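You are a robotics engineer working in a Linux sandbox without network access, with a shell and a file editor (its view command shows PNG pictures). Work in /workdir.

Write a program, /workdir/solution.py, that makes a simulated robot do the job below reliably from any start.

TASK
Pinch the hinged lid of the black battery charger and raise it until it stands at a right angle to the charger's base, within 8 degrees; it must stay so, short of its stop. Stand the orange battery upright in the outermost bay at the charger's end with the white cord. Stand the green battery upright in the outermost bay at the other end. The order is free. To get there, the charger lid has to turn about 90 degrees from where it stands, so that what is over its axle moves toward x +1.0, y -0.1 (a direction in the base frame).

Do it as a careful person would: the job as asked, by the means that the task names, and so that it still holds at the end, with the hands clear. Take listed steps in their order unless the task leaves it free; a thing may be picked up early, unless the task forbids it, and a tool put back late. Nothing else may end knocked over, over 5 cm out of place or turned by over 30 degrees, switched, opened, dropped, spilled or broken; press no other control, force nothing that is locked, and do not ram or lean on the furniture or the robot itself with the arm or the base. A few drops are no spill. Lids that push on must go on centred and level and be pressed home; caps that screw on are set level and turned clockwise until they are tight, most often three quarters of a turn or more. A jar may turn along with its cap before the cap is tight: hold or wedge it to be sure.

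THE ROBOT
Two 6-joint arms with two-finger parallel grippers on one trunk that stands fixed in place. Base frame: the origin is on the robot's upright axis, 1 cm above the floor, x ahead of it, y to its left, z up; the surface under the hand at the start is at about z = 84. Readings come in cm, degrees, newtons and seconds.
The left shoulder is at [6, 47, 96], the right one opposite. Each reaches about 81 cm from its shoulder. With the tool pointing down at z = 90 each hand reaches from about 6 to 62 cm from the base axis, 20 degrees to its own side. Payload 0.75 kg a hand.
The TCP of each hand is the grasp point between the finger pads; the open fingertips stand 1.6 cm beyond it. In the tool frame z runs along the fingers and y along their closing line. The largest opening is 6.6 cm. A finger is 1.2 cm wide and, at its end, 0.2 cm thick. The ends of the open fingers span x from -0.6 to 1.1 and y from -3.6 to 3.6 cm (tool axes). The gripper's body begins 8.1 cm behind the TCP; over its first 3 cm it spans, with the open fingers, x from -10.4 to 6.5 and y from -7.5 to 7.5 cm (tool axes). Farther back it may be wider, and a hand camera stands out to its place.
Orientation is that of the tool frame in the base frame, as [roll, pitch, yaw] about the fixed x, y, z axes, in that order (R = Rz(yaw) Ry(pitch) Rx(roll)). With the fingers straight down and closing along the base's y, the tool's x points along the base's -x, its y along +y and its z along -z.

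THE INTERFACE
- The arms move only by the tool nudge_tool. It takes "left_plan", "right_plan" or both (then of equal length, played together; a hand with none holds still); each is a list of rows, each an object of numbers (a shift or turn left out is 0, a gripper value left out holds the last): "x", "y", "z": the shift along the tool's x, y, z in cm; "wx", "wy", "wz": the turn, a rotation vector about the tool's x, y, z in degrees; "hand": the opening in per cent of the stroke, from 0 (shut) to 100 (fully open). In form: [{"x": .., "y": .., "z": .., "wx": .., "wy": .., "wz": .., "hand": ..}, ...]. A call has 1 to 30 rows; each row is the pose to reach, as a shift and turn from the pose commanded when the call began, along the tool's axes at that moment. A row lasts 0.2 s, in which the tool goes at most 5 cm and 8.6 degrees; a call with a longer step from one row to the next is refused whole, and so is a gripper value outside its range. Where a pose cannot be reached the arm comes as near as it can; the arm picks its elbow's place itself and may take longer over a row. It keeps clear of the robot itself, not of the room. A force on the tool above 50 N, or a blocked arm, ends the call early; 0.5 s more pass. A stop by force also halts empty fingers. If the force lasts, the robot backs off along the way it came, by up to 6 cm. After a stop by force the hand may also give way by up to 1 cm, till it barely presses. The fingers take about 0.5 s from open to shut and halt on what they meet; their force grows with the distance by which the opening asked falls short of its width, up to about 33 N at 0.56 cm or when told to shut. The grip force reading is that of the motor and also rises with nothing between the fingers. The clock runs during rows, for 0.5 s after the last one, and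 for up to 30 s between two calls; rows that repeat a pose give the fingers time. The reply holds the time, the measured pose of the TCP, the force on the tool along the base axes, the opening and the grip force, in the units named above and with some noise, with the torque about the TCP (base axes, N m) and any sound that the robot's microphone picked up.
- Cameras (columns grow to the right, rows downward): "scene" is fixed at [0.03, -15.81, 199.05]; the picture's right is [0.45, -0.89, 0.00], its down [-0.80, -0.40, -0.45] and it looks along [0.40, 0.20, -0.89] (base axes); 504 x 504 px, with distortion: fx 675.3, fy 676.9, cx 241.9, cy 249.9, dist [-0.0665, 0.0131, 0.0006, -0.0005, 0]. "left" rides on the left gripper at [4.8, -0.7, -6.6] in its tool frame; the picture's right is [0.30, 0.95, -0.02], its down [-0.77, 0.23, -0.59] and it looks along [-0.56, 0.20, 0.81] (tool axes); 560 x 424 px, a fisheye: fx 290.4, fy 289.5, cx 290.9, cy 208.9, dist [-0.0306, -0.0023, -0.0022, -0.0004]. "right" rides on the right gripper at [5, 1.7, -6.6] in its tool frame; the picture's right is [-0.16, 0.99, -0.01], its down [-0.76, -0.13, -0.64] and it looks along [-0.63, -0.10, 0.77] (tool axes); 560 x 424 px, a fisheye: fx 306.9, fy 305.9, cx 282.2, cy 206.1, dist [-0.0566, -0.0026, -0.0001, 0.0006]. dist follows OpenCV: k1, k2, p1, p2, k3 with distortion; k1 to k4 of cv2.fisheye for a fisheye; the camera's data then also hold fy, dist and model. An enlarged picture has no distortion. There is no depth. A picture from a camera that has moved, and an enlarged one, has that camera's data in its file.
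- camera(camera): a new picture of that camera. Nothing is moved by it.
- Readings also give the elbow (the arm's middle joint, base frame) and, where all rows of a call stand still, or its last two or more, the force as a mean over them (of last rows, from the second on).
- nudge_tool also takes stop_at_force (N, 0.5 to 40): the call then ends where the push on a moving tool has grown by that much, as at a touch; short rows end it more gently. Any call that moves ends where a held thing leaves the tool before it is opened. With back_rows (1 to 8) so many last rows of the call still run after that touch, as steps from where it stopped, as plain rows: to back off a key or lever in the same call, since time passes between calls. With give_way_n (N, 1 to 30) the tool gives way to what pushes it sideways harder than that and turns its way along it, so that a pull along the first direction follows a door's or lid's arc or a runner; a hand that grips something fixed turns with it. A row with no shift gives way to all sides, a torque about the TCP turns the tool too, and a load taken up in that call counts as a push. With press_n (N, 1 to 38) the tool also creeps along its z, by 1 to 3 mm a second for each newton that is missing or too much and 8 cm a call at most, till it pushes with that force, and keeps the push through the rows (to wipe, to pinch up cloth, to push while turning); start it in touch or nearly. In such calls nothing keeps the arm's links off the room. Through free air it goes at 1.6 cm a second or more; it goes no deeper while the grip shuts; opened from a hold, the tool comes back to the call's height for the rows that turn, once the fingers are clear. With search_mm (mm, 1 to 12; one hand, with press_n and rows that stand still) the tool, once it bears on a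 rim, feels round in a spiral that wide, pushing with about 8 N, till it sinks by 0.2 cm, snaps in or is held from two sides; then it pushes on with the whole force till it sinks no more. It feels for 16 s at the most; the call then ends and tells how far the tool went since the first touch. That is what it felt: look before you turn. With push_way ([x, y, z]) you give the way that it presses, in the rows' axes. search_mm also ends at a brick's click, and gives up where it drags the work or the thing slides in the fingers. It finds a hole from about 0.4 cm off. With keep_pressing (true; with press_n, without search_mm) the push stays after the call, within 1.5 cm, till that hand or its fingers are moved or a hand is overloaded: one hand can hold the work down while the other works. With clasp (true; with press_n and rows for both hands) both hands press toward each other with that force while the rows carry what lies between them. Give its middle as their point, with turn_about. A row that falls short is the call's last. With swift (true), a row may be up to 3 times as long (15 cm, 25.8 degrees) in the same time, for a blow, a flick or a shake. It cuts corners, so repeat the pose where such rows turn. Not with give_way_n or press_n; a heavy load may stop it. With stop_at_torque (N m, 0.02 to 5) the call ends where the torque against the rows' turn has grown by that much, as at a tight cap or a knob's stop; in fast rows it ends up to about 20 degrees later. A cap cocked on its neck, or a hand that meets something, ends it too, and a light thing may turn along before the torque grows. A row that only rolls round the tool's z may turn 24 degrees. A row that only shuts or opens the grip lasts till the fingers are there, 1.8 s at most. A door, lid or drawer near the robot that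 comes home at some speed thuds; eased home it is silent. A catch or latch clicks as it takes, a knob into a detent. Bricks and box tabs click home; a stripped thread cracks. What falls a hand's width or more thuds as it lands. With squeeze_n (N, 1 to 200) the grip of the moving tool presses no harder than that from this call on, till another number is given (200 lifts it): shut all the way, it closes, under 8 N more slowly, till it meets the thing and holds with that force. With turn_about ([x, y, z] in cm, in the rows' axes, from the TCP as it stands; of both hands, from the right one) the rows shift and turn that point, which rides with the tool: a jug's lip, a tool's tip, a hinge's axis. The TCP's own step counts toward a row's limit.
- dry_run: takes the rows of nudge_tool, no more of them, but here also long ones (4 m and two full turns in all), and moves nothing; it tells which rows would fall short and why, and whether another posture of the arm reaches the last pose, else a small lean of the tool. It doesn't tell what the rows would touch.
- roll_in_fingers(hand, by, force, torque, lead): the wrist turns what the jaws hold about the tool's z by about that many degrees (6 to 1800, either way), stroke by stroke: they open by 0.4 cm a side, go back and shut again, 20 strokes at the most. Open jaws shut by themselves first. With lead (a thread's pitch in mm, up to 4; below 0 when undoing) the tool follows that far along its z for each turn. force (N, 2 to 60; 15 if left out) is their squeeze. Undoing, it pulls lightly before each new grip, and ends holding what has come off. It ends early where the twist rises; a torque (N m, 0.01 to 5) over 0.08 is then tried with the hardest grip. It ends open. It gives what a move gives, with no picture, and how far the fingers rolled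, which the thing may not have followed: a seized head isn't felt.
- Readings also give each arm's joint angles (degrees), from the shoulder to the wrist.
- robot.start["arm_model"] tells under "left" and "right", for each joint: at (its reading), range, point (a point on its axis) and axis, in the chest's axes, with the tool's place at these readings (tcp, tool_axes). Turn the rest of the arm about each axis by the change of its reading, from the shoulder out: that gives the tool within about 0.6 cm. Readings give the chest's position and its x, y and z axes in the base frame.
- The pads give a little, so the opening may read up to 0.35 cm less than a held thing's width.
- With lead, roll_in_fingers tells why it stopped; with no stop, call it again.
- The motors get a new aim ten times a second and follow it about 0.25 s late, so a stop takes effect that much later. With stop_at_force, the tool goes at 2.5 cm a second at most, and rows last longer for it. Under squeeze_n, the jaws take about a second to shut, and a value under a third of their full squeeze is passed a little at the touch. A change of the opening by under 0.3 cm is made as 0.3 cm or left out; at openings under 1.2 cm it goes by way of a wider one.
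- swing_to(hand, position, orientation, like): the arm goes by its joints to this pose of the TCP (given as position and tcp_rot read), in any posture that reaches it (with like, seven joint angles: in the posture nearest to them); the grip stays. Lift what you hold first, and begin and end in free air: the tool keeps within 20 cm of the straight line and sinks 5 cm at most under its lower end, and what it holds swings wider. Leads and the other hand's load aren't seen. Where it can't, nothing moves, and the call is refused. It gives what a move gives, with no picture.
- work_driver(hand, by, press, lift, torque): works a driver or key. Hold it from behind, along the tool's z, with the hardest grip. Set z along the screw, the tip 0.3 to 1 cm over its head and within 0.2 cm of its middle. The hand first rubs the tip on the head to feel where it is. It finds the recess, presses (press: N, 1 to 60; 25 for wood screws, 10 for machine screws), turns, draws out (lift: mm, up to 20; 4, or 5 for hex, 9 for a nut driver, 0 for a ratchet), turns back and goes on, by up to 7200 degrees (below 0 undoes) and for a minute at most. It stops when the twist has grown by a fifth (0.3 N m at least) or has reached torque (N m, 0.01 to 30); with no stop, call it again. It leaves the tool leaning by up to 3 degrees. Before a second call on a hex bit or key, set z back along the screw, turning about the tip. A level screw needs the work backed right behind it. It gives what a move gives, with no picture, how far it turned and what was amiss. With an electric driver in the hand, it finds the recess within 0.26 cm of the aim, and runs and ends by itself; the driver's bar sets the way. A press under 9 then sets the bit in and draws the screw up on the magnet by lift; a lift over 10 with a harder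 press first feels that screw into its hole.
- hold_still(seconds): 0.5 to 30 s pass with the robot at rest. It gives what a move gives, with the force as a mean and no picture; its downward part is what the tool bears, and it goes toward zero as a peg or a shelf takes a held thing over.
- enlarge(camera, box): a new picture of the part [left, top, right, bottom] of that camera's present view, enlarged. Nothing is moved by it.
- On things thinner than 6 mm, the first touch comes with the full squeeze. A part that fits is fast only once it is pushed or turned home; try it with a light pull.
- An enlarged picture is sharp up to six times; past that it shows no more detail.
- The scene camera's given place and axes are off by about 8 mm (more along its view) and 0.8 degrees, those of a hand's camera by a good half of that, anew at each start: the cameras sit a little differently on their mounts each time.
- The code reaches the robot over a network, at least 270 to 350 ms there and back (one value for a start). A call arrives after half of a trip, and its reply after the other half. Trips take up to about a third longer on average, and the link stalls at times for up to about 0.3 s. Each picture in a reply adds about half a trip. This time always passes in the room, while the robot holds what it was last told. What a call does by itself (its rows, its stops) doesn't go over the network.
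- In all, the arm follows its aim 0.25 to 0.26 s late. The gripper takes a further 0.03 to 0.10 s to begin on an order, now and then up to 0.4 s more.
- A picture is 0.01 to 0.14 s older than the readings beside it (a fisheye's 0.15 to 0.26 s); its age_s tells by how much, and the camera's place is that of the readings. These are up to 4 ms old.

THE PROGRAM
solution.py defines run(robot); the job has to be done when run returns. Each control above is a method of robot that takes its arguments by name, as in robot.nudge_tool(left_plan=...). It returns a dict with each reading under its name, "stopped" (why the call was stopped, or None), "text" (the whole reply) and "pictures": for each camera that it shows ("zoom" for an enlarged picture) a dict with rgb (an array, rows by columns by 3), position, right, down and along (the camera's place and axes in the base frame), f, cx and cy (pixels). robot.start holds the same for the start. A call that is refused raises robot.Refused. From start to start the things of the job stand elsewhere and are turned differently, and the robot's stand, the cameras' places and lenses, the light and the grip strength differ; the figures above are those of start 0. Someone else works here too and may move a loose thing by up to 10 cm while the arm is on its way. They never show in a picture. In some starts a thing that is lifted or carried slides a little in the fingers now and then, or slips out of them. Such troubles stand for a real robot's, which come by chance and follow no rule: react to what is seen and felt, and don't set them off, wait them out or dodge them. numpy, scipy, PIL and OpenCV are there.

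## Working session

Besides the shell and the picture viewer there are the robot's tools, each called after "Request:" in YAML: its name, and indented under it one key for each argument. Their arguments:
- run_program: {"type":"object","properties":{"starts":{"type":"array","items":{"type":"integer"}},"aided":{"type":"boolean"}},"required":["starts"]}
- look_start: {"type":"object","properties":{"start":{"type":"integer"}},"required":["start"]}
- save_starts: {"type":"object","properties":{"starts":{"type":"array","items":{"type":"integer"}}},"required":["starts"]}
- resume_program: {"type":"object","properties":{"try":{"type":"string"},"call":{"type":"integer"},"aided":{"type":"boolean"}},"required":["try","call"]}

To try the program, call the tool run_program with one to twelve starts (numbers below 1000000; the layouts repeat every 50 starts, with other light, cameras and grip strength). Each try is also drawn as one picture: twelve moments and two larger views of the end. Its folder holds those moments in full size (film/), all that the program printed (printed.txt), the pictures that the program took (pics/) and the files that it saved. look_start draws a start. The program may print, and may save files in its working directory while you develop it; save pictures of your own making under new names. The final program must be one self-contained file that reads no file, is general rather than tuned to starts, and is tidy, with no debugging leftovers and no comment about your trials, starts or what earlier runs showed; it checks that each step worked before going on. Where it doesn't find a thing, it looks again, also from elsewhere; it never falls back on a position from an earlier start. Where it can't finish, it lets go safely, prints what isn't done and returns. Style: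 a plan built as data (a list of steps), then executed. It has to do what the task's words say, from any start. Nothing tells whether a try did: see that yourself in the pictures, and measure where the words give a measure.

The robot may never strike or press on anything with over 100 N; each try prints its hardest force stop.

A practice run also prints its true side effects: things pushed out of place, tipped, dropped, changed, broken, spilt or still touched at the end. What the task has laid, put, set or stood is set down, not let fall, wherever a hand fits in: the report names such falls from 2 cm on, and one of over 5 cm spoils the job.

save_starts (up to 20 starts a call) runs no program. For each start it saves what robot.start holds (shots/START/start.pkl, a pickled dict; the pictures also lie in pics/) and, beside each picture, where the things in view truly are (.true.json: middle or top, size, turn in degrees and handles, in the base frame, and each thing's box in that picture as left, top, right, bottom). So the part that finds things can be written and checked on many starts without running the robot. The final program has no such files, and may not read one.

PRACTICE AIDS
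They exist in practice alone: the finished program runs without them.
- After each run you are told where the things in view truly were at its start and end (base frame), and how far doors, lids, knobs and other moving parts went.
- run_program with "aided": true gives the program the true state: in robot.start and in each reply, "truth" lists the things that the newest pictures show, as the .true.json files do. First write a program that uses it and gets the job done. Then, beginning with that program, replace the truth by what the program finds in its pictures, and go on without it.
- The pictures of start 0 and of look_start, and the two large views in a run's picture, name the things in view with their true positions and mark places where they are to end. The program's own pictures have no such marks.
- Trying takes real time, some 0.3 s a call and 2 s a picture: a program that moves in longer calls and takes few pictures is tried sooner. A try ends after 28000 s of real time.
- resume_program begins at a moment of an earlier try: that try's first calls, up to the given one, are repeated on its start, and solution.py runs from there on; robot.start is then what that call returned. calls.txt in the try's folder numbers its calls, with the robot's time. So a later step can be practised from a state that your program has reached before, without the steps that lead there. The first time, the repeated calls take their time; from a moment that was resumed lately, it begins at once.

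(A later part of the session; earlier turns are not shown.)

Request:
run_program:
  starts: [29,30,31,32,33,34,35,36,37,38,39]

```text
start 29: the program ran to its end; ended at 641 s after 395 calls; force stops 0; side effects: none; picture: runs/017_start29/film.png
truly, at the start (base frame, cm): charger lid middle [47.1, 3.4, 91.2], turned to -0.0 degrees (shut 0.0, open 100.0); rechargeable battery middle [35.9, 8.5, 86.6], turned -172.0 degrees; first charger bay top [46.3, 7.1, 85.2], turned -92.0 degrees; rechargeable battery middle [26.5, -11.7, 86.6], turned -179.0 degrees; fourth charger bay top [46.0, -0.1, 85.2], turned -92.0 degrees; battery charger middle [46.2, 3.5, 87.5], turned -92.0 degrees; battery charger cord middle [49.1, -1.3, 87.3]; battery charger plug middle [51.7, -6.8, 86.2], turned -93.0 degrees; torch crank middle [61.2, -11.8, 90.5], turned to 0.0 degrees (shut 0.0, open 360.0); torch switch middle [60.5, -17.7, 88.9], slid to 0.0 (shut 0.0, open 0.8); dynamo torch middle [61.8, -15.2, 86.5], turned -116.0 degrees; soap flaker crank middle [59.9, -35.1, 93.8], turned to 0.0 degrees (shut 0.0, open 360.0)
truly, at the end (base frame, cm): charger lid middle [50.0, 3.2, 94.0], turned to 90.0 degrees (shut 0.0, open 100.0); rechargeable battery middle [46.4, 7.1, 87.8], turned -158.0 degrees; first charger bay top [46.4, 7.0, 85.2], turned -93.0 degrees; rechargeable battery middle [46.0, -0.2, 87.8], turned -37.0 degrees; fourth charger bay top [46.1, -0.2, 85.2], turned -93.0 degrees; first charger contact middle [49.5, 6.9, 95.0], slid to -0.0 (shut 0.0, open 0.4); soap flaker crank middle [59.9, -35.1, 93.8], turned to 0.0 degrees (shut 0.0, open 360.0); second charger contact middle [49.3, 4.5, 95.0], slid to -0.0 (shut 0.0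, open 0.4); third charger contact middle [49.2, 2.1, 95.0], slid to -0.0 (shut 0.0, open 0.4); battery charger middle [46.3, 3.4, 87.5], turned -93.0 degrees; fourth charger contact middle [49.1, -0.3, 95.0], slid to -0.0 (shut 0.0, open 0.4); battery charger plug middle [51.9, -6.9, 86.2], turned -91.0 degrees; torch switch middle [60.5, -17.7, 88.9], slid to 0.0 (shut 0.0, open 0.8); battery charger cord middle [49.2, -1.5, 87.3]; torch crank middle [61.2, -11.8, 90.5], turned to 0.0 degrees (shut 0.0, open 360.0); dynamo torch middle [61.8, -15.2, 86.5], turned -116.0 degrees
truly, parts that move: charger lid turns from 0 (shut) to 100 (open) degrees: -0 at the start, -0 to 90.1 on the way, 90 at the end; torch crank turns from 0 (shut) to 360 (open) degrees: 0 at the start, 0 to 0 on the way, 0 at the end; torch switch slides from 0 (shut) to 8 (open) mm: 0 at the start, 0 to 0 on the way, 0 at the end; soap flaker crank turns from 0 (shut) to 360 (open) degrees: 0 at the start, 0 to 0 on the way, 0 at the end; peg jaw turns from 0 (shut) to 20 (open) degrees: -0 at the start, -0 to -0 on the way, -0 at the end; first charger contact slides from 0 (shut) to 4 (open) mm: -0 at the start, -0 to -0 on the way, -0 at the end; second charger contact slides from 0 (shut) to 4 (open) mm: -0 at the start, -0 to -0 on the way, -0 at the end; third charger contact slides from 0 (shut) to 4 (open) mm: -0 at the start, -0 to -0 on the way, -0 at the end
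Trouble: dropped
lid 90.0 wall 1010

start 30: the program ran to its end; ended at 696 s after 388 calls; force stops 0; side effects: none; picture: runs/017_start30/film.png
truly, at the start (base frame, cm): charger lid middle [49.0, 11.5, 92.8], turned to -0.0 degrees (shut 0.0, open 100.0); rechargeable battery middle [35.4, 30.5, 88.1], turned 106.0 degrees; first charger bay top [47.7, 15.0, 86.8], turned -85.0 degrees; rechargeable battery middle [34.9, -2.7, 88.1], turned 178.0 degrees; fourth charger bay top [48.3, 7.8, 86.8], turned -85.0 degrees; battery charger cord middle [51.5, 7.0, 88.9]; battery charger middle [48.0, 11.4, 89.0], turned -85.0 degrees; battery charger plug middle [54.7, 1.9, 87.7], turned -85.0 degrees; linen napkin middle [66.8, 26.1, 85.7], its own corners [[52.0, 36.4, 85.7], [56.5, 11.3, 85.7], [81.5, 16.0, 85.7], [76.9, 40.7, 85.7]], 98% lying open; torch crank middle [61.6, 4.0, 92.1], turned to 0.0 degrees (shut 0.0, open 360.0); torch switch middle [66.1, 0.2, 90.4], slid to 0.0 (shut 0.0, open 0.8); dynamo torch middle [64.7, 2.7, 88.1], turned -60.0 degrees; stain spray trigger middle [82.4, 34.7, 103.9], turned to -0.0 degrees (shut 0.0, open 18.0)
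truly, at the end (base frame, cm): charger lid middle [51.7, 11.8, 95.6], turned to 87.8 degrees (shut 0.0, open 100.0); rechargeable battery middle [47.7, 15.1, 89.3], turned 137.0 degrees; first charger bay top [47.8, 15.1, 86.8], turned -86.0 degrees; rechargeable battery middle [48.4, 8.0, 89.3], turned -152.0 degrees; fourth charger bay top [48.3, 7.9, 86.8], turned -86.0 degrees; first charger contact middle [50.7, 15.3, 96.5], slid to -0.0 (shut 0.0, open 0.4); second charger contact middle [50.9, 12.9, 96.5], slid to -0.0 (shut 0.0, open 0.4); third charger contact middle [51.0, 10.5, 96.5], slid to -0.0 (shut 0.0, open 0.4); battery charger middle [48.1, 11.5, 89.0], turned -86.0 degrees; fourth charger contact middle [51.2, 8.1, 96.5], slid to -0.0 (shut 0.0, open 0.4); battery charger cord middle [51.5, 7.1, 88.9]; soap flaker crank middle [66.5, -25.2, 95.4], turned to 0.0 degrees (shut 0.0, open 360.0); battery charger plug middle [54.7, 1.9, 87.7], turned -86.0 degrees
truly, parts that move: charger lid turns from 0 (shut) to 100 (open) degrees: -0 at the start, -0 to 87.9 on the way, 87.8 at the end; torch crank turns from 0 (shut) to 360 (open) degrees: 0 at the start, 0 to 0 on the way, 0 at the end; torch switch slides from 0 (shut) to 8 (open) mm: 0 at the start, 0 to 0 on the way, 0 at the end; stain spray trigger turns from 0 (shut) to 18 (open) degrees: -0 at the start, -0 to -0 on the way, -0 at the end; soap flaker crank turns from 0 (shut) to 360 (open) degrees: 0 at the start, 0 to 0 on the way, 0 at the end; first charger contact slides from 0 (shut) to 4 (open) mm: -0 at the start, -0 to -0 on the way, -0 at the end; third charger contact slides from 0 (shut) to 4 (open) mm: -0 at the start, -0 to -0 on the way, -0 at the end; fourth charger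 contact slides from 0 (shut) to 4 (open) mm: -0 at the start, -0 to -0 on the way, -0 at the end
Trouble: dropped
Trouble: the two cameras disagree on the green battery
lid 88.0 wall 1076

start 31: the program ran to its end; ended at 491 s after 259 calls; force stops 0; side effects: none; picture: runs/017_start31/film.png
truly, at the start (base frame, cm): charger lid middle [50.8, 6.0, 92.4], turned to -0.0 degrees (shut 0.0, open 100.0); rechargeable battery middle [38.0, 15.9, 87.7], turned -125.0 degrees; first charger bay top [49.5, 9.5, 86.4], turned -85.0 degrees; rechargeable battery middle [46.9, -20.3, 87.7], turned 87.0 degrees; fourth charger bay top [50.1, 2.4, 86.4], turned -85.0 degrees; water pitcher middle [57.2, 86.0, 93.7], turned -120.0 degrees; battery charger cord middle [53.3, 1.6, 88.5]; battery charger middle [49.8, 5.9, 88.6], turned -85.0 degrees; scrubbing brush middle [58.1, 64.1, 87.1], turned -93.0 degrees; battery charger plug middle [56.6, -3.5, 87.3], turned -85.0 degrees; torch switch middle [62.7, -11.5, 90.0], slid to 0.0 (shut 0.0, open 0.8); torch crank middle [64.8, -5.9, 91.7], turned to 0.0 degrees (shut 0.0, open 360.0); dynamo torch middle [64.6, -9.3, 87.7], turned -130.0 degrees
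truly, at the end (base frame, cm): charger lid middle [53.6, 6.2, 95.2], turned to 90.3 degrees (shut 0.0, open 100.0); rechargeable battery middle [49.5, 9.6, 88.9], turned -114.0 degrees; first charger bay top [49.6, 9.5, 86.4], turned -85.0 degrees; rechargeable battery middle [50.1, 2.4, 88.9], turned 75.0 degrees; fourth charger bay top [50.2, 2.3, 86.4], turned -85.0 degrees; first charger contact middle [52.6, 9.8, 96.2], slid to -0.0 (shut 0.0, open 0.4); second charger contact middle [52.8, 7.4, 96.2], slid to -0.0 (shut 0.0, open 0.4); third charger contact middle [53.0, 5.0, 96.2], slid to -0.0 (shut 0.0, open 0.4); battery charger middle [49.9, 5.9, 88.6], turned -85.0 degrees; fourth charger contact middle [53.2, 2.6, 96.2], slid to -0.0 (shut 0.0, open 0.4); soap flaker crank middle [68.5, -30.5, 95.0], turned to 0.0 degrees (shut 0.0, open 360.0); torch switch middle [62.7, -11.5, 90.0], slid to 0.0 (shut 0.0, open 0.8); battery charger cord middle [53.4, 1.4, 88.3]; battery charger plug middle [56.9, -3.7, 87.3], turned -86.0 degrees
truly, parts that move: charger lid turns from 0 (shut) to 100 (open) degrees: -0 at the start, -0 to 90.4 on the way, 90.3 at the end; torch switch slides from 0 (shut) to 8 (open) mm: 0 at the start, 0 to 0 on the way, 0 at the end; torch crank turns from 0 (shut) to 360 (open) degrees: 0 at the start, 0 to 0 on the way, 0 at the end; soap flaker crank turns from 0 (shut) to 360 (open) degrees: 0 at the start, 0 to 0 on the way, 0 at the end; stain spray trigger turns from 0 (shut) to 18 (open) degrees: -0 at the start, -0 to -0 on the way, -0 at the end; peg jaw turns from 0 (shut) to 20 (open) degrees: -0 at the start, -0 to -0 on the way, -0 at the end; first charger contact slides from 0 (shut) to 4 (open) mm: -0 at the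 start, -0 to -0 on the way, -0 at the end; second charger contact slides from 0 (shut) to 4 (open) mm: -0 at the start, -0 to -0 on the way, -0 at the end
Trouble: dropped
lid 89.9 wall 804

start 32: the program ran to its end; ended at 498 s after 263 calls; force stops 0; side effects: none; picture: runs/017_start32/film.png
truly, at the start (base frame, cm): charger lid middle [48.8, 6.5, 92.9], turned to -0.0 degrees (shut 0.0, open 100.0); rechargeable battery middle [33.8, 21.7, 88.2], turned 42.0 degrees; rechargeable battery middle [41.2, -18.6, 88.2], turned 103.0 degrees; battery charger middle [47.8, 6.6, 89.1], turned -93.0 degrees; battery charger cord middle [50.7, 1.8, 88.6]; battery charger plug middle [53.8, -3.2, 87.8], turned -89.0 degrees; torch crank middle [64.7, -6.8, 92.1], turned to 0.0 degrees (shut 0.0, open 360.0); torch switch middle [67.6, -12.0, 90.5], slid to 0.0 (shut 0.0, open 0.8); soap flaker crank middle [61.0, -32.2, 95.5], turned to 0.0 degrees (shut 0.0, open 360.0); dynamo torch middle [67.2, -9.2, 88.2], turned -80.0 degrees; linen napkin middle [68.4, 18.4, 85.8], its own corners [[55.2, 30.8, 85.7], [56.2, 5.2, 85.7], [81.6, 6.4, 85.7], [80.5, 31.5, 85.7]], 98% lying open
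truly, at the end (base frame, cm): charger lid middle [51.6, 6.3, 95.6], turned to 88.5 degrees (shut 0.0, open 100.0); rechargeable battery middle [48.1, 10.2, 89.4], turned 62.0 degrees; first charger bay top [48.2, 10.1, 86.9], turned -93.0 degrees; rechargeable battery middle [47.7, 2.9, 89.4], turned -87.0 degrees; fourth charger bay top [47.7, 2.9, 86.9], turned -93.0 degrees; first charger contact middle [51.1, 9.9, 96.6], slid to -0.0 (shut 0.0, open 0.4); soap flaker crank middle [61.0, -32.2, 95.5], turned to 0.0 degrees (shut 0.0, open 360.0); second charger contact middle [50.9, 7.6, 96.6], slid to -0.0 (shut 0.0, open 0.4); third charger contact middle [50.8, 5.2, 96.6], slid to -0.0 (shut 0.0, open 0.4); battery charger middle [47.9, 6.5, 89.1], turned -93.0 degrees; fourth charger contact middle [50.7, 2.8, 96.6], slid to -0.0 (shut 0.0, open 0.4); battery charger cord middle [50.9, 1.6, 88.6]; battery charger plug middle [54.0, -3.4, 87.8], turned -88.0 degrees
truly, parts that move: charger lid turns from 0 (shut) to 100 (open) degrees: -0 at the start, -0 to 88.6 on the way, 88.5 at the end; torch crank turns from 0 (shut) to 360 (open) degrees: 0 at the start, 0 to 0 on the way, 0 at the end; torch switch slides from 0 (shut) to 8 (open) mm: 0 at the start, 0 to 0 on the way, 0 at the end; soap flaker crank turns from 0 (shut) to 360 (open) degrees: 0 at the start, 0 to 0 on the way, 0 at the end; stain spray trigger turns from 0 (shut) to 18 (open) degrees: -0 at the start, -0 to -0 on the way, -0 at the end; first charger contact slides from 0 (shut) to 4 (open) mm: -0 at the start, -0 to -0 on the way, -0 at the end; second charger contact slides from 0 (shut) to 4 (open) mm: -0 at the start, -0 to -0 on the way, -0 at the end; third charger contact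 slides from 0 (shut) to 4 (open) mm: -0 at the start, -0 to -0 on the way, -0 at the end
Trouble: dropped
lid 89.5 wall 808

start 33: the program ran to its end; ended at 1248 s after 617 calls; force stops 0; side effects: none; picture: runs/017_start33/film.png
truly, at the start (base frame, cm): charger lid middle [49.4, 3.3, 92.1], turned to -0.0 degrees (shut 0.0, open 100.0); rechargeable battery middle [39.8, 15.7, 87.5], turned -35.0 degrees; first charger bay top [48.9, 7.0, 86.1], turned -97.0 degrees; rechargeable battery middle [35.1, -0.4, 87.5], turned -163.0 degrees; fourth charger bay top [48.0, -0.1, 86.1], turned -97.0 degrees; battery charger cord middle [51.0, -1.5, 88.2]; battery charger middle [48.4, 3.4, 88.4], turned -97.0 degrees; battery charger plug middle [53.1, -7.2, 87.1], turned -97.0 degrees; torch crank middle [64.8, -6.7, 91.4], turned to 0.0 degrees (shut 0.0, open 360.0); torch switch middle [67.7, -11.9, 89.8], slid to 0.0 (shut 0.0, open 0.8); soap flaker crank middle [59.2, -36.1, 94.7], turned to 0.0 degrees (shut 0.0, open 360.0); dynamo torch middle [67.3, -9.1, 87.4], turned -80.0 degrees
truly, at the end (base frame, cm): charger lid middle [54.9, 4.3, 94.9], turned to 90.1 degrees (shut 0.0, open 100.0); rechargeable battery middle [40.3, 15.8, 85.6], turned -79.0 degrees; first charger bay top [52.7, 9.0, 86.1], turned -111.0 degrees; rechargeable battery middle [36.0, -0.4, 87.5], turned -162.0 degrees; fourth charger bay top [50.1, 2.3, 86.1], turned -111.0 degrees; soap flaker crank middle [59.2, -36.1, 94.7], turned to 0.0 degrees (shut 0.0, open 360.0); first charger contact middle [55.5, 8.0, 95.9], slid to -0.0 (shut 0.0, open 0.4); second charger contact middle [54.7, 5.7, 95.9], slid to -0.0 (shut 0.0, open 0.4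); third charger contact middle [53.8, 3.5, 95.9], slid to -0.0 (shut 0.0, open 0.4); battery charger plug middle [52.1, -5.8, 87.1], turned -122.0 degrees; battery charger middle [51.4, 5.6, 88.4], turned -111.0 degrees; fourth charger contact middle [53.0, 1.2, 95.9], slid to -0.0 (shut 0.0, open 0.4); flake drawer middle [66.9, -37.0, 87.6], slid to 0.0 (shut 0.0, open 8.0); battery charger cord middle [52.5, 0.5, 88.4]
truly, parts that move: charger lid turns from 0 (shut) to 100 (open) degrees: -0 at the start, -0 to 90.1 on the way, 90.1 at the end; torch crank turns from 0 (shut) to 360 (open) degrees: 0 at the start, 0 to 0 on the way, 0 at the end; torch switch slides from 0 (shut) to 8 (open) mm: 0 at the start, 0 to 0 on the way, 0 at the end; soap flaker crank turns from 0 (shut) to 360 (open) degrees: 0 at the start, 0 to 0 on the way, 0 at the end; flake drawer slides from 0 (shut) to 80 (open) mm: 0 at the start, 0 to 0 on the way, 0 at the end; first charger contact slides from 0 (shut) to 4 (open) mm: -0 at the start, -0 to -0 on the way, -0 at the end; fourth charger contact slides from 0 (shut) to 4 (open) mm: -0 at the start, -0 to -0 on the way, -0 at the end; second charger contact slides from 0 (shut) to 4 (open) mm: -0 at the start, -0 to -0 on the way, -0 at the end
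Trouble: the two cameras disagree on the orange battery
Trouble: the two cameras disagree on the orange battery
Trouble: the two cameras disagree on the orange battery
Trouble: the two cameras disagree on the orange battery
Trouble: the two cameras disagree on the orange battery
Trouble: the two cameras disagree on the orange battery
Trouble: the two cameras disagree on the orange battery
Trouble: the two cameras disagree on the orange battery
Trouble: dropped
Trouble: the green battery is not where it was
Trouble: the fingers missed the green battery
Trouble: the fingers missed the green battery
Trouble: the fingers missed the green battery
Trouble: the fingers missed the green battery
Trouble: the fingers missed the green battery
Trouble: the fingers missed the green battery
Not done: stand the orange battery in the outer bay at the cord's end
Not done: stand the green battery in the outer bay at the other end
lid 89.4 wall 1716

start 34: the program ran to its end; ended at 364 s after 205 calls; force stops 0; side effects: none; picture: runs/017_start34/film.png
truly, at the start (base frame, cm): charger lid middle [49.3, 4.4, 91.3], turned to -0.0 degrees (shut 0.0, open 100.0); rechargeable battery middle [38.1, 28.9, 86.7], turned -137.0 degrees; first charger bay top [48.4, 8.0, 85.3], turned -91.0 degrees; rechargeable battery middle [45.8, -5.1, 86.7], turned 130.0 degrees; fourth charger bay top [48.2, 0.8, 85.3], turned -91.0 degrees; battery charger cord middle [51.3, -0.3, 87.4]; battery charger middle [48.3, 4.4, 87.6], turned -91.0 degrees; battery charger plug middle [54.0, -5.7, 86.3], turned -92.0 degrees; torch crank middle [64.6, -11.8, 90.6], turned to 0.0 degrees (shut 0.0, open 360.0); torch switch middle [63.3, -17.6, 89.0], slid to 0.0 (shut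 0.0, open 0.8); linen napkin middle [68.6, 17.0, 84.3], its own corners [[55.0, 28.9, 84.2], [56.8, 3.4, 84.2], [82.1, 5.4, 84.2], [80.2, 30.4, 84.2]], 98% lying open; dynamo torch middle [64.8, -15.2, 86.6], turned -123.0 degrees
truly, at the end (base frame, cm): charger lid middle [52.1, 4.2, 94.1], turned to 89.5 degrees (shut 0.0, open 100.0); rechargeable battery middle [48.4, 7.9, 87.9], turned -131.0 degrees; first charger bay top [48.4, 7.9, 85.3], turned -91.0 degrees; rechargeable battery middle [48.3, 0.7, 87.9], turned 116.0 degrees; fourth charger bay top [48.3, 0.7, 85.3], turned -91.0 degrees; first charger contact middle [51.4, 7.9, 95.1], slid to -0.0 (shut 0.0, open 0.4); soap flaker crank middle [62.8, -33.9, 93.9], turned to 0.0 degrees (shut 0.0, open 360.0); second charger contact middle [51.4, 5.5, 95.1], slid to -0.0 (shut 0.0, open 0.4); third charger contact middle [51.3, 3.1, 95.1], slid to -0.0 (shut 0.0, open 0.4); battery charger middle [48.4, 4.3, 87.6], turned -91.0 degrees; fourth charger contact middle [51.3, 0.7, 95.1], slid to -0.0 (shut 0.0, open 0.4); battery charger plug middle [54.4, -6.1, 86.3], turned -92.0 degrees; torch switch middle [63.3, -17.6, 89.0], slid to 0.0 (shut 0.0, open 0.8); battery charger cord middle [51.4, -0.6, 87.1]
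truly, parts that move: charger lid turns from 0 (shut) to 100 (open) degrees: -0 at the start, -0 to 89.6 on the way, 89.5 at the end; torch crank turns from 0 (shut) to 360 (open) degrees: 0 at the start, 0 to 0 on the way, 0 at the end; torch switch slides from 0 (shut) to 8 (open) mm: 0 at the start, 0 to 0 on the way, 0 at the end; soap flaker crank turns from 0 (shut) to 360 (open) degrees: 0 at the start, 0 to 0 on the way, 0 at the end; stain spray trigger turns from 0 (shut) to 18 (open) degrees: -0 at the start, -0 to -0 on the way, -0 at the end; first charger contact slides from 0 (shut) to 4 (open) mm: -0 at the start, -0 to -0 on the way, -0 at the end; second charger contact slides from 0 (shut) to 4 (open) mm: -0 at the start, -0 to -0 on the way, -0 at the end; third charger contact slides from 0 (shut) to 4 (open) mm: -0 at the start, -0 to -0 on the way, -0 at the end
lid 90.4 wall 618

start 35: the program ran to its end; ended at 457 s after 269 calls; force stops 0; side effects: none; picture: runs/017_start35/film.png
truly, at the start (base frame, cm): charger lid middle [52.7, 2.0, 92.1], turned to -0.0 degrees (shut 0.0, open 100.0); rechargeable battery middle [38.6, 19.0, 87.4], turned 78.0 degrees; first charger bay top [52.1, 5.7, 86.1], turned -97.0 degrees; rechargeable battery middle [47.0, -17.9, 87.4], turned -131.0 degrees; battery charger middle [51.7, 2.1, 88.3], turned -97.0 degrees; battery charger cord middle [54.3, -2.9, 88.2]; battery charger plug middle [56.4, -8.5, 87.0], turned -97.0 degrees; torch crank middle [66.8, -12.0, 91.4], turned to 0.0 degrees (shut 0.0, open 360.0)
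truly, at the end (base frame, cm): charger lid middle [55.3, 1.6, 94.9], turned to 89.4 degrees (shut 0.0, open 100.0); rechargeable battery middle [51.7, 5.3, 88.6], turned 75.0 degrees; first charger bay top [51.8, 5.4, 86.1], turned -93.0 degrees; rechargeable battery middle [51.3, -1.9, 88.6], turned -144.0 degrees; fourth charger bay top [51.4, -1.8, 86.1], turned -93.0 degrees; soap flaker crank middle [62.6, -37.4, 94.7], turned to 0.0 degrees (shut 0.0, open 360.0); first charger contact middle [54.8, 5.3, 95.8], slid to -0.0 (shut 0.0, open 0.4); second charger contact middle [54.6, 2.9, 95.8], slid to -0.0 (shut 0.0, open 0.4); fourth charger contact middle [54.4, -1.9, 95.8], slid to -0.0 (shut 0.0, open 0.4); battery charger plug middle [57.3, -9.0, 86.9], turned -97.0 degrees; third charger contact middle [54.5, 0.5, 95.8], slid to -0.0 (shut 0.0, open 0.4); battery charger middle [51.6, 1.8, 88.3], turned -93.0 degrees; battery charger cord middle [54.4, -3.2, 87.6]
truly, parts that move: charger lid turns from 0 (shut) to 100 (open) degrees: -0 at the start, -0 to 89.5 on the way, 89.4 at the end; torch crank turns from 0 (shut) to 360 (open) degrees: 0 at the start, 0 to 0 on the way, 0 at the end; soap flaker crank turns from 0 (shut) to 360 (open) degrees: 0 at the start, 0 to 0 on the way, 0 at the end; torch switch slides from 0 (shut) to 8 (open) mm: 0 at the start, 0 to 0 on the way, 0 at the end; first charger contact slides from 0 (shut) to 4 (open) mm: -0 at the start, -0 to -0 on the way, -0 at the end; flake drawer slides from 0 (shut) to 80 (open) mm: 0 at the start, 0 to 0 on the way, 0 at the end; fourth charger contact slides from 0 (shut) to 4 (open) mm: -0 at the start, -0 to -0 on the way, -0 at the end; third charger contact slides from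 0 (shut) to 4 (open) mm: -0 at the start, -0 to -0 on the way, -0 at the end
Trouble: dropped
lid 90.2 wall 771

start 36: the program ran to its end; ended at 399 s after 238 calls; force stops 0; side effects: none; picture: runs/017_start36/film.png
truly, at the start (base frame, cm): charger lid middle [44.6, 4.6, 91.9], turned to -0.0 degrees (shut 0.0, open 100.0); rechargeable battery middle [32.3, 21.2, 87.2], turned -101.0 degrees; first charger bay top [43.5, 8.2, 85.9], turned -88.0 degrees; rechargeable battery middle [35.6, -20.7, 87.2], turned 71.0 degrees; fourth charger bay top [43.8, 1.0, 85.9], turned -88.0 degrees; battery charger cord middle [46.9, 0.0, 88.0]; battery charger middle [43.6, 4.6, 88.1], turned -88.0 degrees; battery charger plug middle [49.9, -5.2, 86.8], turned -88.0 degrees; torch crank middle [59.6, -3.4, 91.2], turned to 0.0 degrees (shut 0.0, open 360.0); torch switch middle [60.0, -9.3, 89.5], slid to 0.0 (shut 0.0, open 0.8); dynamo torch middle [60.8, -6.6, 87.2], turned -106.0 degrees; linen napkin middle [63.1, 18.4, 84.8], its own corners [[48.7, 29.4, 84.8], [52.2, 4.1, 84.8], [77.3, 7.6, 84.8], [73.8, 32.5, 84.8]], 98% lying open
truly, at the end (base frame, cm): charger lid middle [47.8, 4.7, 94.7], turned to 91.6 degrees (shut 0.0, open 100.0); rechargeable battery middle [43.6, 7.9, 88.4], turned -71.0 degrees; first charger bay top [43.6, 7.9, 85.9], turned -85.0 degrees; rechargeable battery middle [44.2, 0.8, 88.4], turned 71.0 degrees; fourth charger bay top [44.3, 0.7, 85.9], turned -85.0 degrees; first charger contact middle [46.7, 8.2, 95.7], slid to -0.0 (shut 0.0, open 0.4); second charger contact middle [47.0, 5.8, 95.7], slid to -0.0 (shut 0.0, open 0.4); soap flaker crank middle [60.5, -32.8, 94.5], turned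 to 0.0 degrees (shut 0.0, open 360.0); third charger contact middle [47.2, 3.4, 95.7], slid to -0.0 (shut 0.0, open 0.4); battery charger middle [44.0, 4.3, 88.1], turned -85.0 degrees; fourth charger contact middle [47.4, 1.0, 95.7], slid to -0.0 (shut 0.0, open 0.4); battery charger plug middle [51.0, -5.3, 86.8], turned -86.0 degrees; battery charger cord middle [47.5, -0.1, 87.7]; torch switch middle [60.0, -9.3, 89.5], slid to 0.0 (shut 0.0, open 0.8); linen napkin middle [63.1, 18.4, 84.8], its own corners [[48.7, 29.4, 84.8], [52.2, 4.1, 84.8], [77.3, 7.6, 84.8], [73.8, 32.5, 84.8]], 98% lying open
truly, parts that move: charger lid turns from 0 (shut) to 100 (open) degrees: -0 at the start, -0 to 91.7 on the way, 91.6 at the end; torch crank turns from 0 (shut) to 360 (open) degrees: 0 at the start, 0 to 0 on the way, 0 at the end; torch switch slides from 0 (shut) to 8 (open) mm: 0 at the start, 0 to 0 on the way, 0 at the end; soap flaker crank turns from 0 (shut) to 360 (open) degrees: 0 at the start, 0 to 0 on the way, 0 at the end; first charger contact slides from 0 (shut) to 4 (open) mm: -0 at the start, -0 to -0 on the way, -0 at the end; fourth charger contact slides from 0 (shut) to 4 (open) mm: -0 at the start, -0 to -0 on the way, -0 at the end; second charger contact slides from 0 (shut) to 4 (open) mm: -0 at the start, -0 to -0 on the way, -0 at the end; stain spray trigger turns from 0 (shut) to 18 (open) degrees: -0 at the start, -0 to -0 on the way, -0 at the end
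lid 91.1 wall 681

start 37: the program ran to its end; ended at 407 s after 225 calls; force stops 0; side effects: none; picture: runs/017_start37/film.png
truly, at the start (base frame, cm): charger lid middle [45.6, 6.0, 91.8], turned to -0.0 degrees (shut 0.0, open 100.0); rechargeable battery middle [38.9, 16.4, 87.1], turned 127.0 degrees; first charger bay top [44.4, 9.5, 85.8], turned -86.0 degrees; rechargeable battery middle [43.0, -13.3, 87.1], turned -177.0 degrees; fourth charger bay top [44.9, 2.3, 85.8], turned -86.0 degrees; battery charger cord middle [48.0, 1.4, 87.9]; battery charger middle [44.6, 5.9, 88.0], turned -86.0 degrees; battery charger plug middle [51.1, -3.7, 86.7], turned -87.0 degrees; torch crank middle [61.6, -3.7, 91.1], turned to 0.0 degrees (shut 0.0, open 360.0); torch switch middle [65.1, -8.5, 89.4], slid to 0.0 (shut 0.0, open 0.8); dynamo torch middle [64.3, -5.8, 87.1], turned -75.0 degrees; linen napkin middle [63.7, 20.1, 84.7], its own corners [[49.1, 30.8, 84.6], [53.2, 5.6, 84.6], [78.2, 9.8, 84.6], [74.2, 34.5, 84.6]], 98% lying open; soap flaker crank middle [62.3, -31.1, 94.4], turned to 0.0 degrees (shut 0.0, open 360.0)
truly, at the end (base frame, cm): charger lid middle [50.4, 5.4, 94.6], turned to 89.1 degrees (shut 0.0, open 100.0); rechargeable battery middle [47.1, 9.3, 88.3], turned 130.0 degrees; first charger bay top [47.1, 9.4, 85.8], turned -96.0 degrees; rechargeable battery middle [46.3, 2.3, 88.3], turned 160.0 degrees; fourth charger bay top [46.3, 2.2, 85.8], turned -96.0 degrees; first charger contact middle [50.1, 9.0, 95.5], slid to -0.0 (shut 0.0, open 0.4); second charger contact middle [49.8, 6.6, 95.5], slid to -0.0 (shut 0.0, open 0.4); third charger contact middle [49.6, 4.3, 95.5], slid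 to -0.0 (shut 0.0, open 0.4); soap flaker crank middle [62.3, -31.1, 94.4], turned to 0.0 degrees (shut 0.0, open 360.0); battery charger middle [46.7, 5.8, 88.0], turned -96.0 degrees; fourth charger contact middle [49.3, 1.9, 95.5], slid to -0.0 (shut 0.0, open 0.4); battery charger plug middle [52.2, -4.1, 86.7], turned -88.0 degrees; battery charger cord middle [49.4, 0.8, 87.7]; linen napkin middle [63.7, 20.1, 84.7], its own corners [[49.1, 30.8, 84.6], [53.2, 5.6, 84.6], [78.2, 9.8, 84.6], [74.2, 34.5, 84.6]], 98% lying open
truly, parts that move: charger lid turns from 0 (shut) to 100 (open) degrees: -0 at the start, -0 to 89.3 on the way, 89.1 at the end; torch crank turns from 0 (shut) to 360 (open) degrees: 0 at the start, 0 to 0 on the way, 0 at the end; torch switch slides from 0 (shut) to 8 (open) mm: 0 at the start, 0 to 0 on the way, 0 at the end; soap flaker crank turns from 0 (shut) to 360 (open) degrees: 0 at the start, 0 to 0 on the way, 0 at the end; stain spray trigger turns from 0 (shut) to 18 (open) degrees: -0 at the start, -0 to -0 on the way, -0 at the end; first charger contact slides from 0 (shut) to 4 (open) mm: -0 at the start, -0 to -0 on the way, -0 at the end; second charger contact slides from 0 (shut) to 4 (open) mm: -0 at the start, -0 to -0 on the way, -0 at the end; third charger contact slides from 0 (shut) to 4 (open) mm: -0 at the start, -0 to -0 on the way, -0 at the end
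Trouble: the left arm was stopped: stopped in row 7 (left hand): the held thing left the tool; the commanded pose is now the measured one
lid 89.9 wall 701

start 38: the program ran to its end; ended at 403 s after 237 calls; force stops 0; side effects: none; picture: runs/017_start38/film.png
truly, at the start (base frame, cm): charger lid middle [48.2, 6.7, 91.8], turned to -0.0 degrees (shut 0.0, open 100.0); rechargeable battery middle [45.8, 15.0, 87.1], turned -18.0 degrees; first charger bay top [47.4, 10.3, 85.8], turned -93.0 degrees; rechargeable battery middle [44.0, -9.1, 87.1], turned -19.0 degrees; fourth charger bay top [47.0, 3.2, 85.8], turned -93.0 degrees; battery charger middle [47.2, 6.8, 88.0], turned -93.0 degrees; battery charger cord middle [50.0, 1.9, 87.9]; battery charger plug middle [52.5, -3.6, 86.7], turned -94.0 degrees; torch crank middle [58.1, -8.6, 91.1], turned to 0.0 degrees (shut 0.0, open 360.0); torch switch middle [57.6, -14.5, 89.4], slid to 0.0 (shut 0.0, open 0.8); dynamo torch middle [58.8, -11.9, 87.1], turned -115.0 degrees; linen napkin middle [68.0, 18.5, 84.7], its own corners [[54.8, 30.9, 84.7], [55.7, 5.4, 84.7], [81.0, 6.4, 84.7], [80.1, 31.5, 84.7]], 98% lying open; soap flaker crank middle [60.2, -32.1, 94.4], turned to 0.0 degrees (shut 0.0, open 360.0)
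truly, at the end (base frame, cm): charger lid middle [51.0, 6.1, 94.6], turned to 89.1 degrees (shut 0.0, open 100.0); rechargeable battery middle [47.5, 9.9, 88.3], turned 18.0 degrees; first charger bay top [47.5, 9.8, 85.8], turned -93.0 degrees; rechargeable battery middle [47.1, 2.6, 88.3], turned -22.0 degrees; fourth charger bay top [47.2, 2.6, 85.8], turned -93.0 degrees; first charger contact middle [50.4, 9.7, 95.5], slid to -0.0 (shut 0.0, open 0.4); soap flaker crank middle [60.2, -32.1, 94.4], turned to 0.0 degrees (shut 0.0, open 360.0); second charger contact middle [50.3, 7.3, 95.5], slid to -0.0 (shut 0.0, open 0.4); third charger contact middle [50.2, 4.9, 95.5], slid to -0.0 (shut 0.0, open 0.4); battery charger middle [47.3, 6.2, 88.0], turned -93.0 degrees; fourth charger contact middle [50.1, 2.5, 95.5], slid to -0.0 (shut 0.0, open 0.4); torch switch middle [57.6, -14.5, 89.4], slid to 0.0 (shut 0.0, open 0.8); torch crank middle [58.1, -8.6, 91.1], turned to 0.0 degrees (shut 0.0, open 360.0); dynamo torch middle [58.8, -11.9, 87.1], turned -115.0 degrees; battery charger plug middle [53.5, -4.1, 86.7], turned -91.0 degrees; battery charger cord middle [50.3, 1.3, 87.5]
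truly, parts that move: charger lid turns from 0 (shut) to 100 (open) degrees: -0 at the start, -0 to 89.1 on the way, 89.1 at the end; torch crank turns from 0 (shut) to 360 (open) degrees: 0 at the start, 0 to 0 on the way, 0 at the end; torch switch slides from 0 (shut) to 8 (open) mm: 0 at the start, 0 to 0 on the way, 0 at the end; soap flaker crank turns from 0 (shut) to 360 (open) degrees: 0 at the start, 0 to 0 on the way, 0 at the end; stain spray trigger turns from 0 (shut) to 18 (open) degrees: -0 at the start, -0 to -0 on the way, -0 at the end; first charger contact slides from 0 (shut) to 4 (open) mm: -0 at the start, -0 to -0 on the way, -0 at the end; second charger contact slides from 0 (shut) to 4 (open) mm: -0 at the start, -0 to -0 on the way, -0 at the end; fourth charger contact slides from 0 (shut) to 4 (open) mm: -0 at the start, -0 to -0 on the way, -0 at the end
Trouble: the left arm was stopped: stopped in row 8 (left hand): the held thing left the tool; the commanded pose is now the measured one
lid 89.1 wall 705

start 39: the program ran to its end; ended at 355 s after 192 calls; force stops 0; side effects: none; picture: runs/017_start39/film.png
truly, at the start (base frame, cm): charger lid middle [49.4, 2.3, 91.7], turned to -0.0 degrees (shut 0.0, open 100.0); rechargeable battery middle [39.5, 15.1, 87.0], turned 12.0 degrees; first charger bay top [48.1, 5.8, 85.7], turned -85.0 degrees; rechargeable battery middle [46.0, -20.8, 87.0], turned -16.0 degrees; fourth charger bay top [48.8, -1.4, 85.7], turned -85.0 degrees; battery charger middle [48.5, 2.2, 87.9], turned -85.0 degrees; battery charger cord middle [52.0, -2.1, 87.2]; battery charger plug middle [55.9, -6.3, 86.6], turned -77.0 degrees
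truly, at the end (base frame, cm): charger lid middle [52.0, 2.5, 94.5], turned to 86.6 degrees (shut 0.0, open 100.0); rechargeable battery middle [48.1, 5.7, 88.2], turned 10.0 degrees; first charger bay top [48.1, 5.8, 85.7], turned -85.0 degrees; rechargeable battery middle [48.7, -1.4, 88.2], turned -37.0 degrees; fourth charger bay top [48.8, -1.4, 85.7], turned -85.0 degrees; first charger contact middle [50.9, 6.0, 95.4], slid to -0.0 (shut 0.0, open 0.4); second charger contact middle [51.1, 3.6, 95.4], slid to -0.0 (shut 0.0, open 0.4); third charger contact middle [51.4, 1.2, 95.4], slid to -0.0 (shut 0.0, open 0.4); fourth charger contact middle [51.6, -1.2, 95.4], slid to -0.0 (shut 0.0, open 0.4); soap flaker crank middle [67.0, -34.3, 94.3], turned to 0.0 degrees (shut 0.0, open 360.0); battery charger middle [48.5, 2.2, 87.9], turned -85.0 degrees; battery charger plug middle [56.5, -6.6, 86.6], turned -76.0 degrees; battery charger cord middle [52.2, -2.3, 87.1]
truly, parts that move: charger lid turns from 0 (shut) to 100 (open) degrees: -0 at the start, -0 to 90.1 on the way, 86.6 at the end; soap flaker crank turns from 0 (shut) to 360 (open) degrees: 0 at the start, 0 to 0 on the way, 0 at the end; torch crank turns from 0 (shut) to 360 (open) degrees: 0 at the start, 0 to 0 on the way, 0 at the end; torch switch slides from 0 (shut) to 8 (open) mm: 0 at the start, 0 to 0 on the way, 0 at the end; stain spray trigger turns from 0 (shut) to 18 (open) degrees: -0 at the start, -0 to -0 on the way, -0 at the end; first charger contact slides from 0 (shut) to 4 (open) mm: -0 at the start, -0 to -0 on the way, -0 at the end; second charger contact slides from 0 (shut) to 4 (open) mm: -0 at the start, -0 to -0 on the way, -0 at the end; third charger contact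 slides from 0 (shut) to 4 (open) mm: -0 at the start, -0 to -0 on the way, -0 at the end
lid 88.7 wall 596
```

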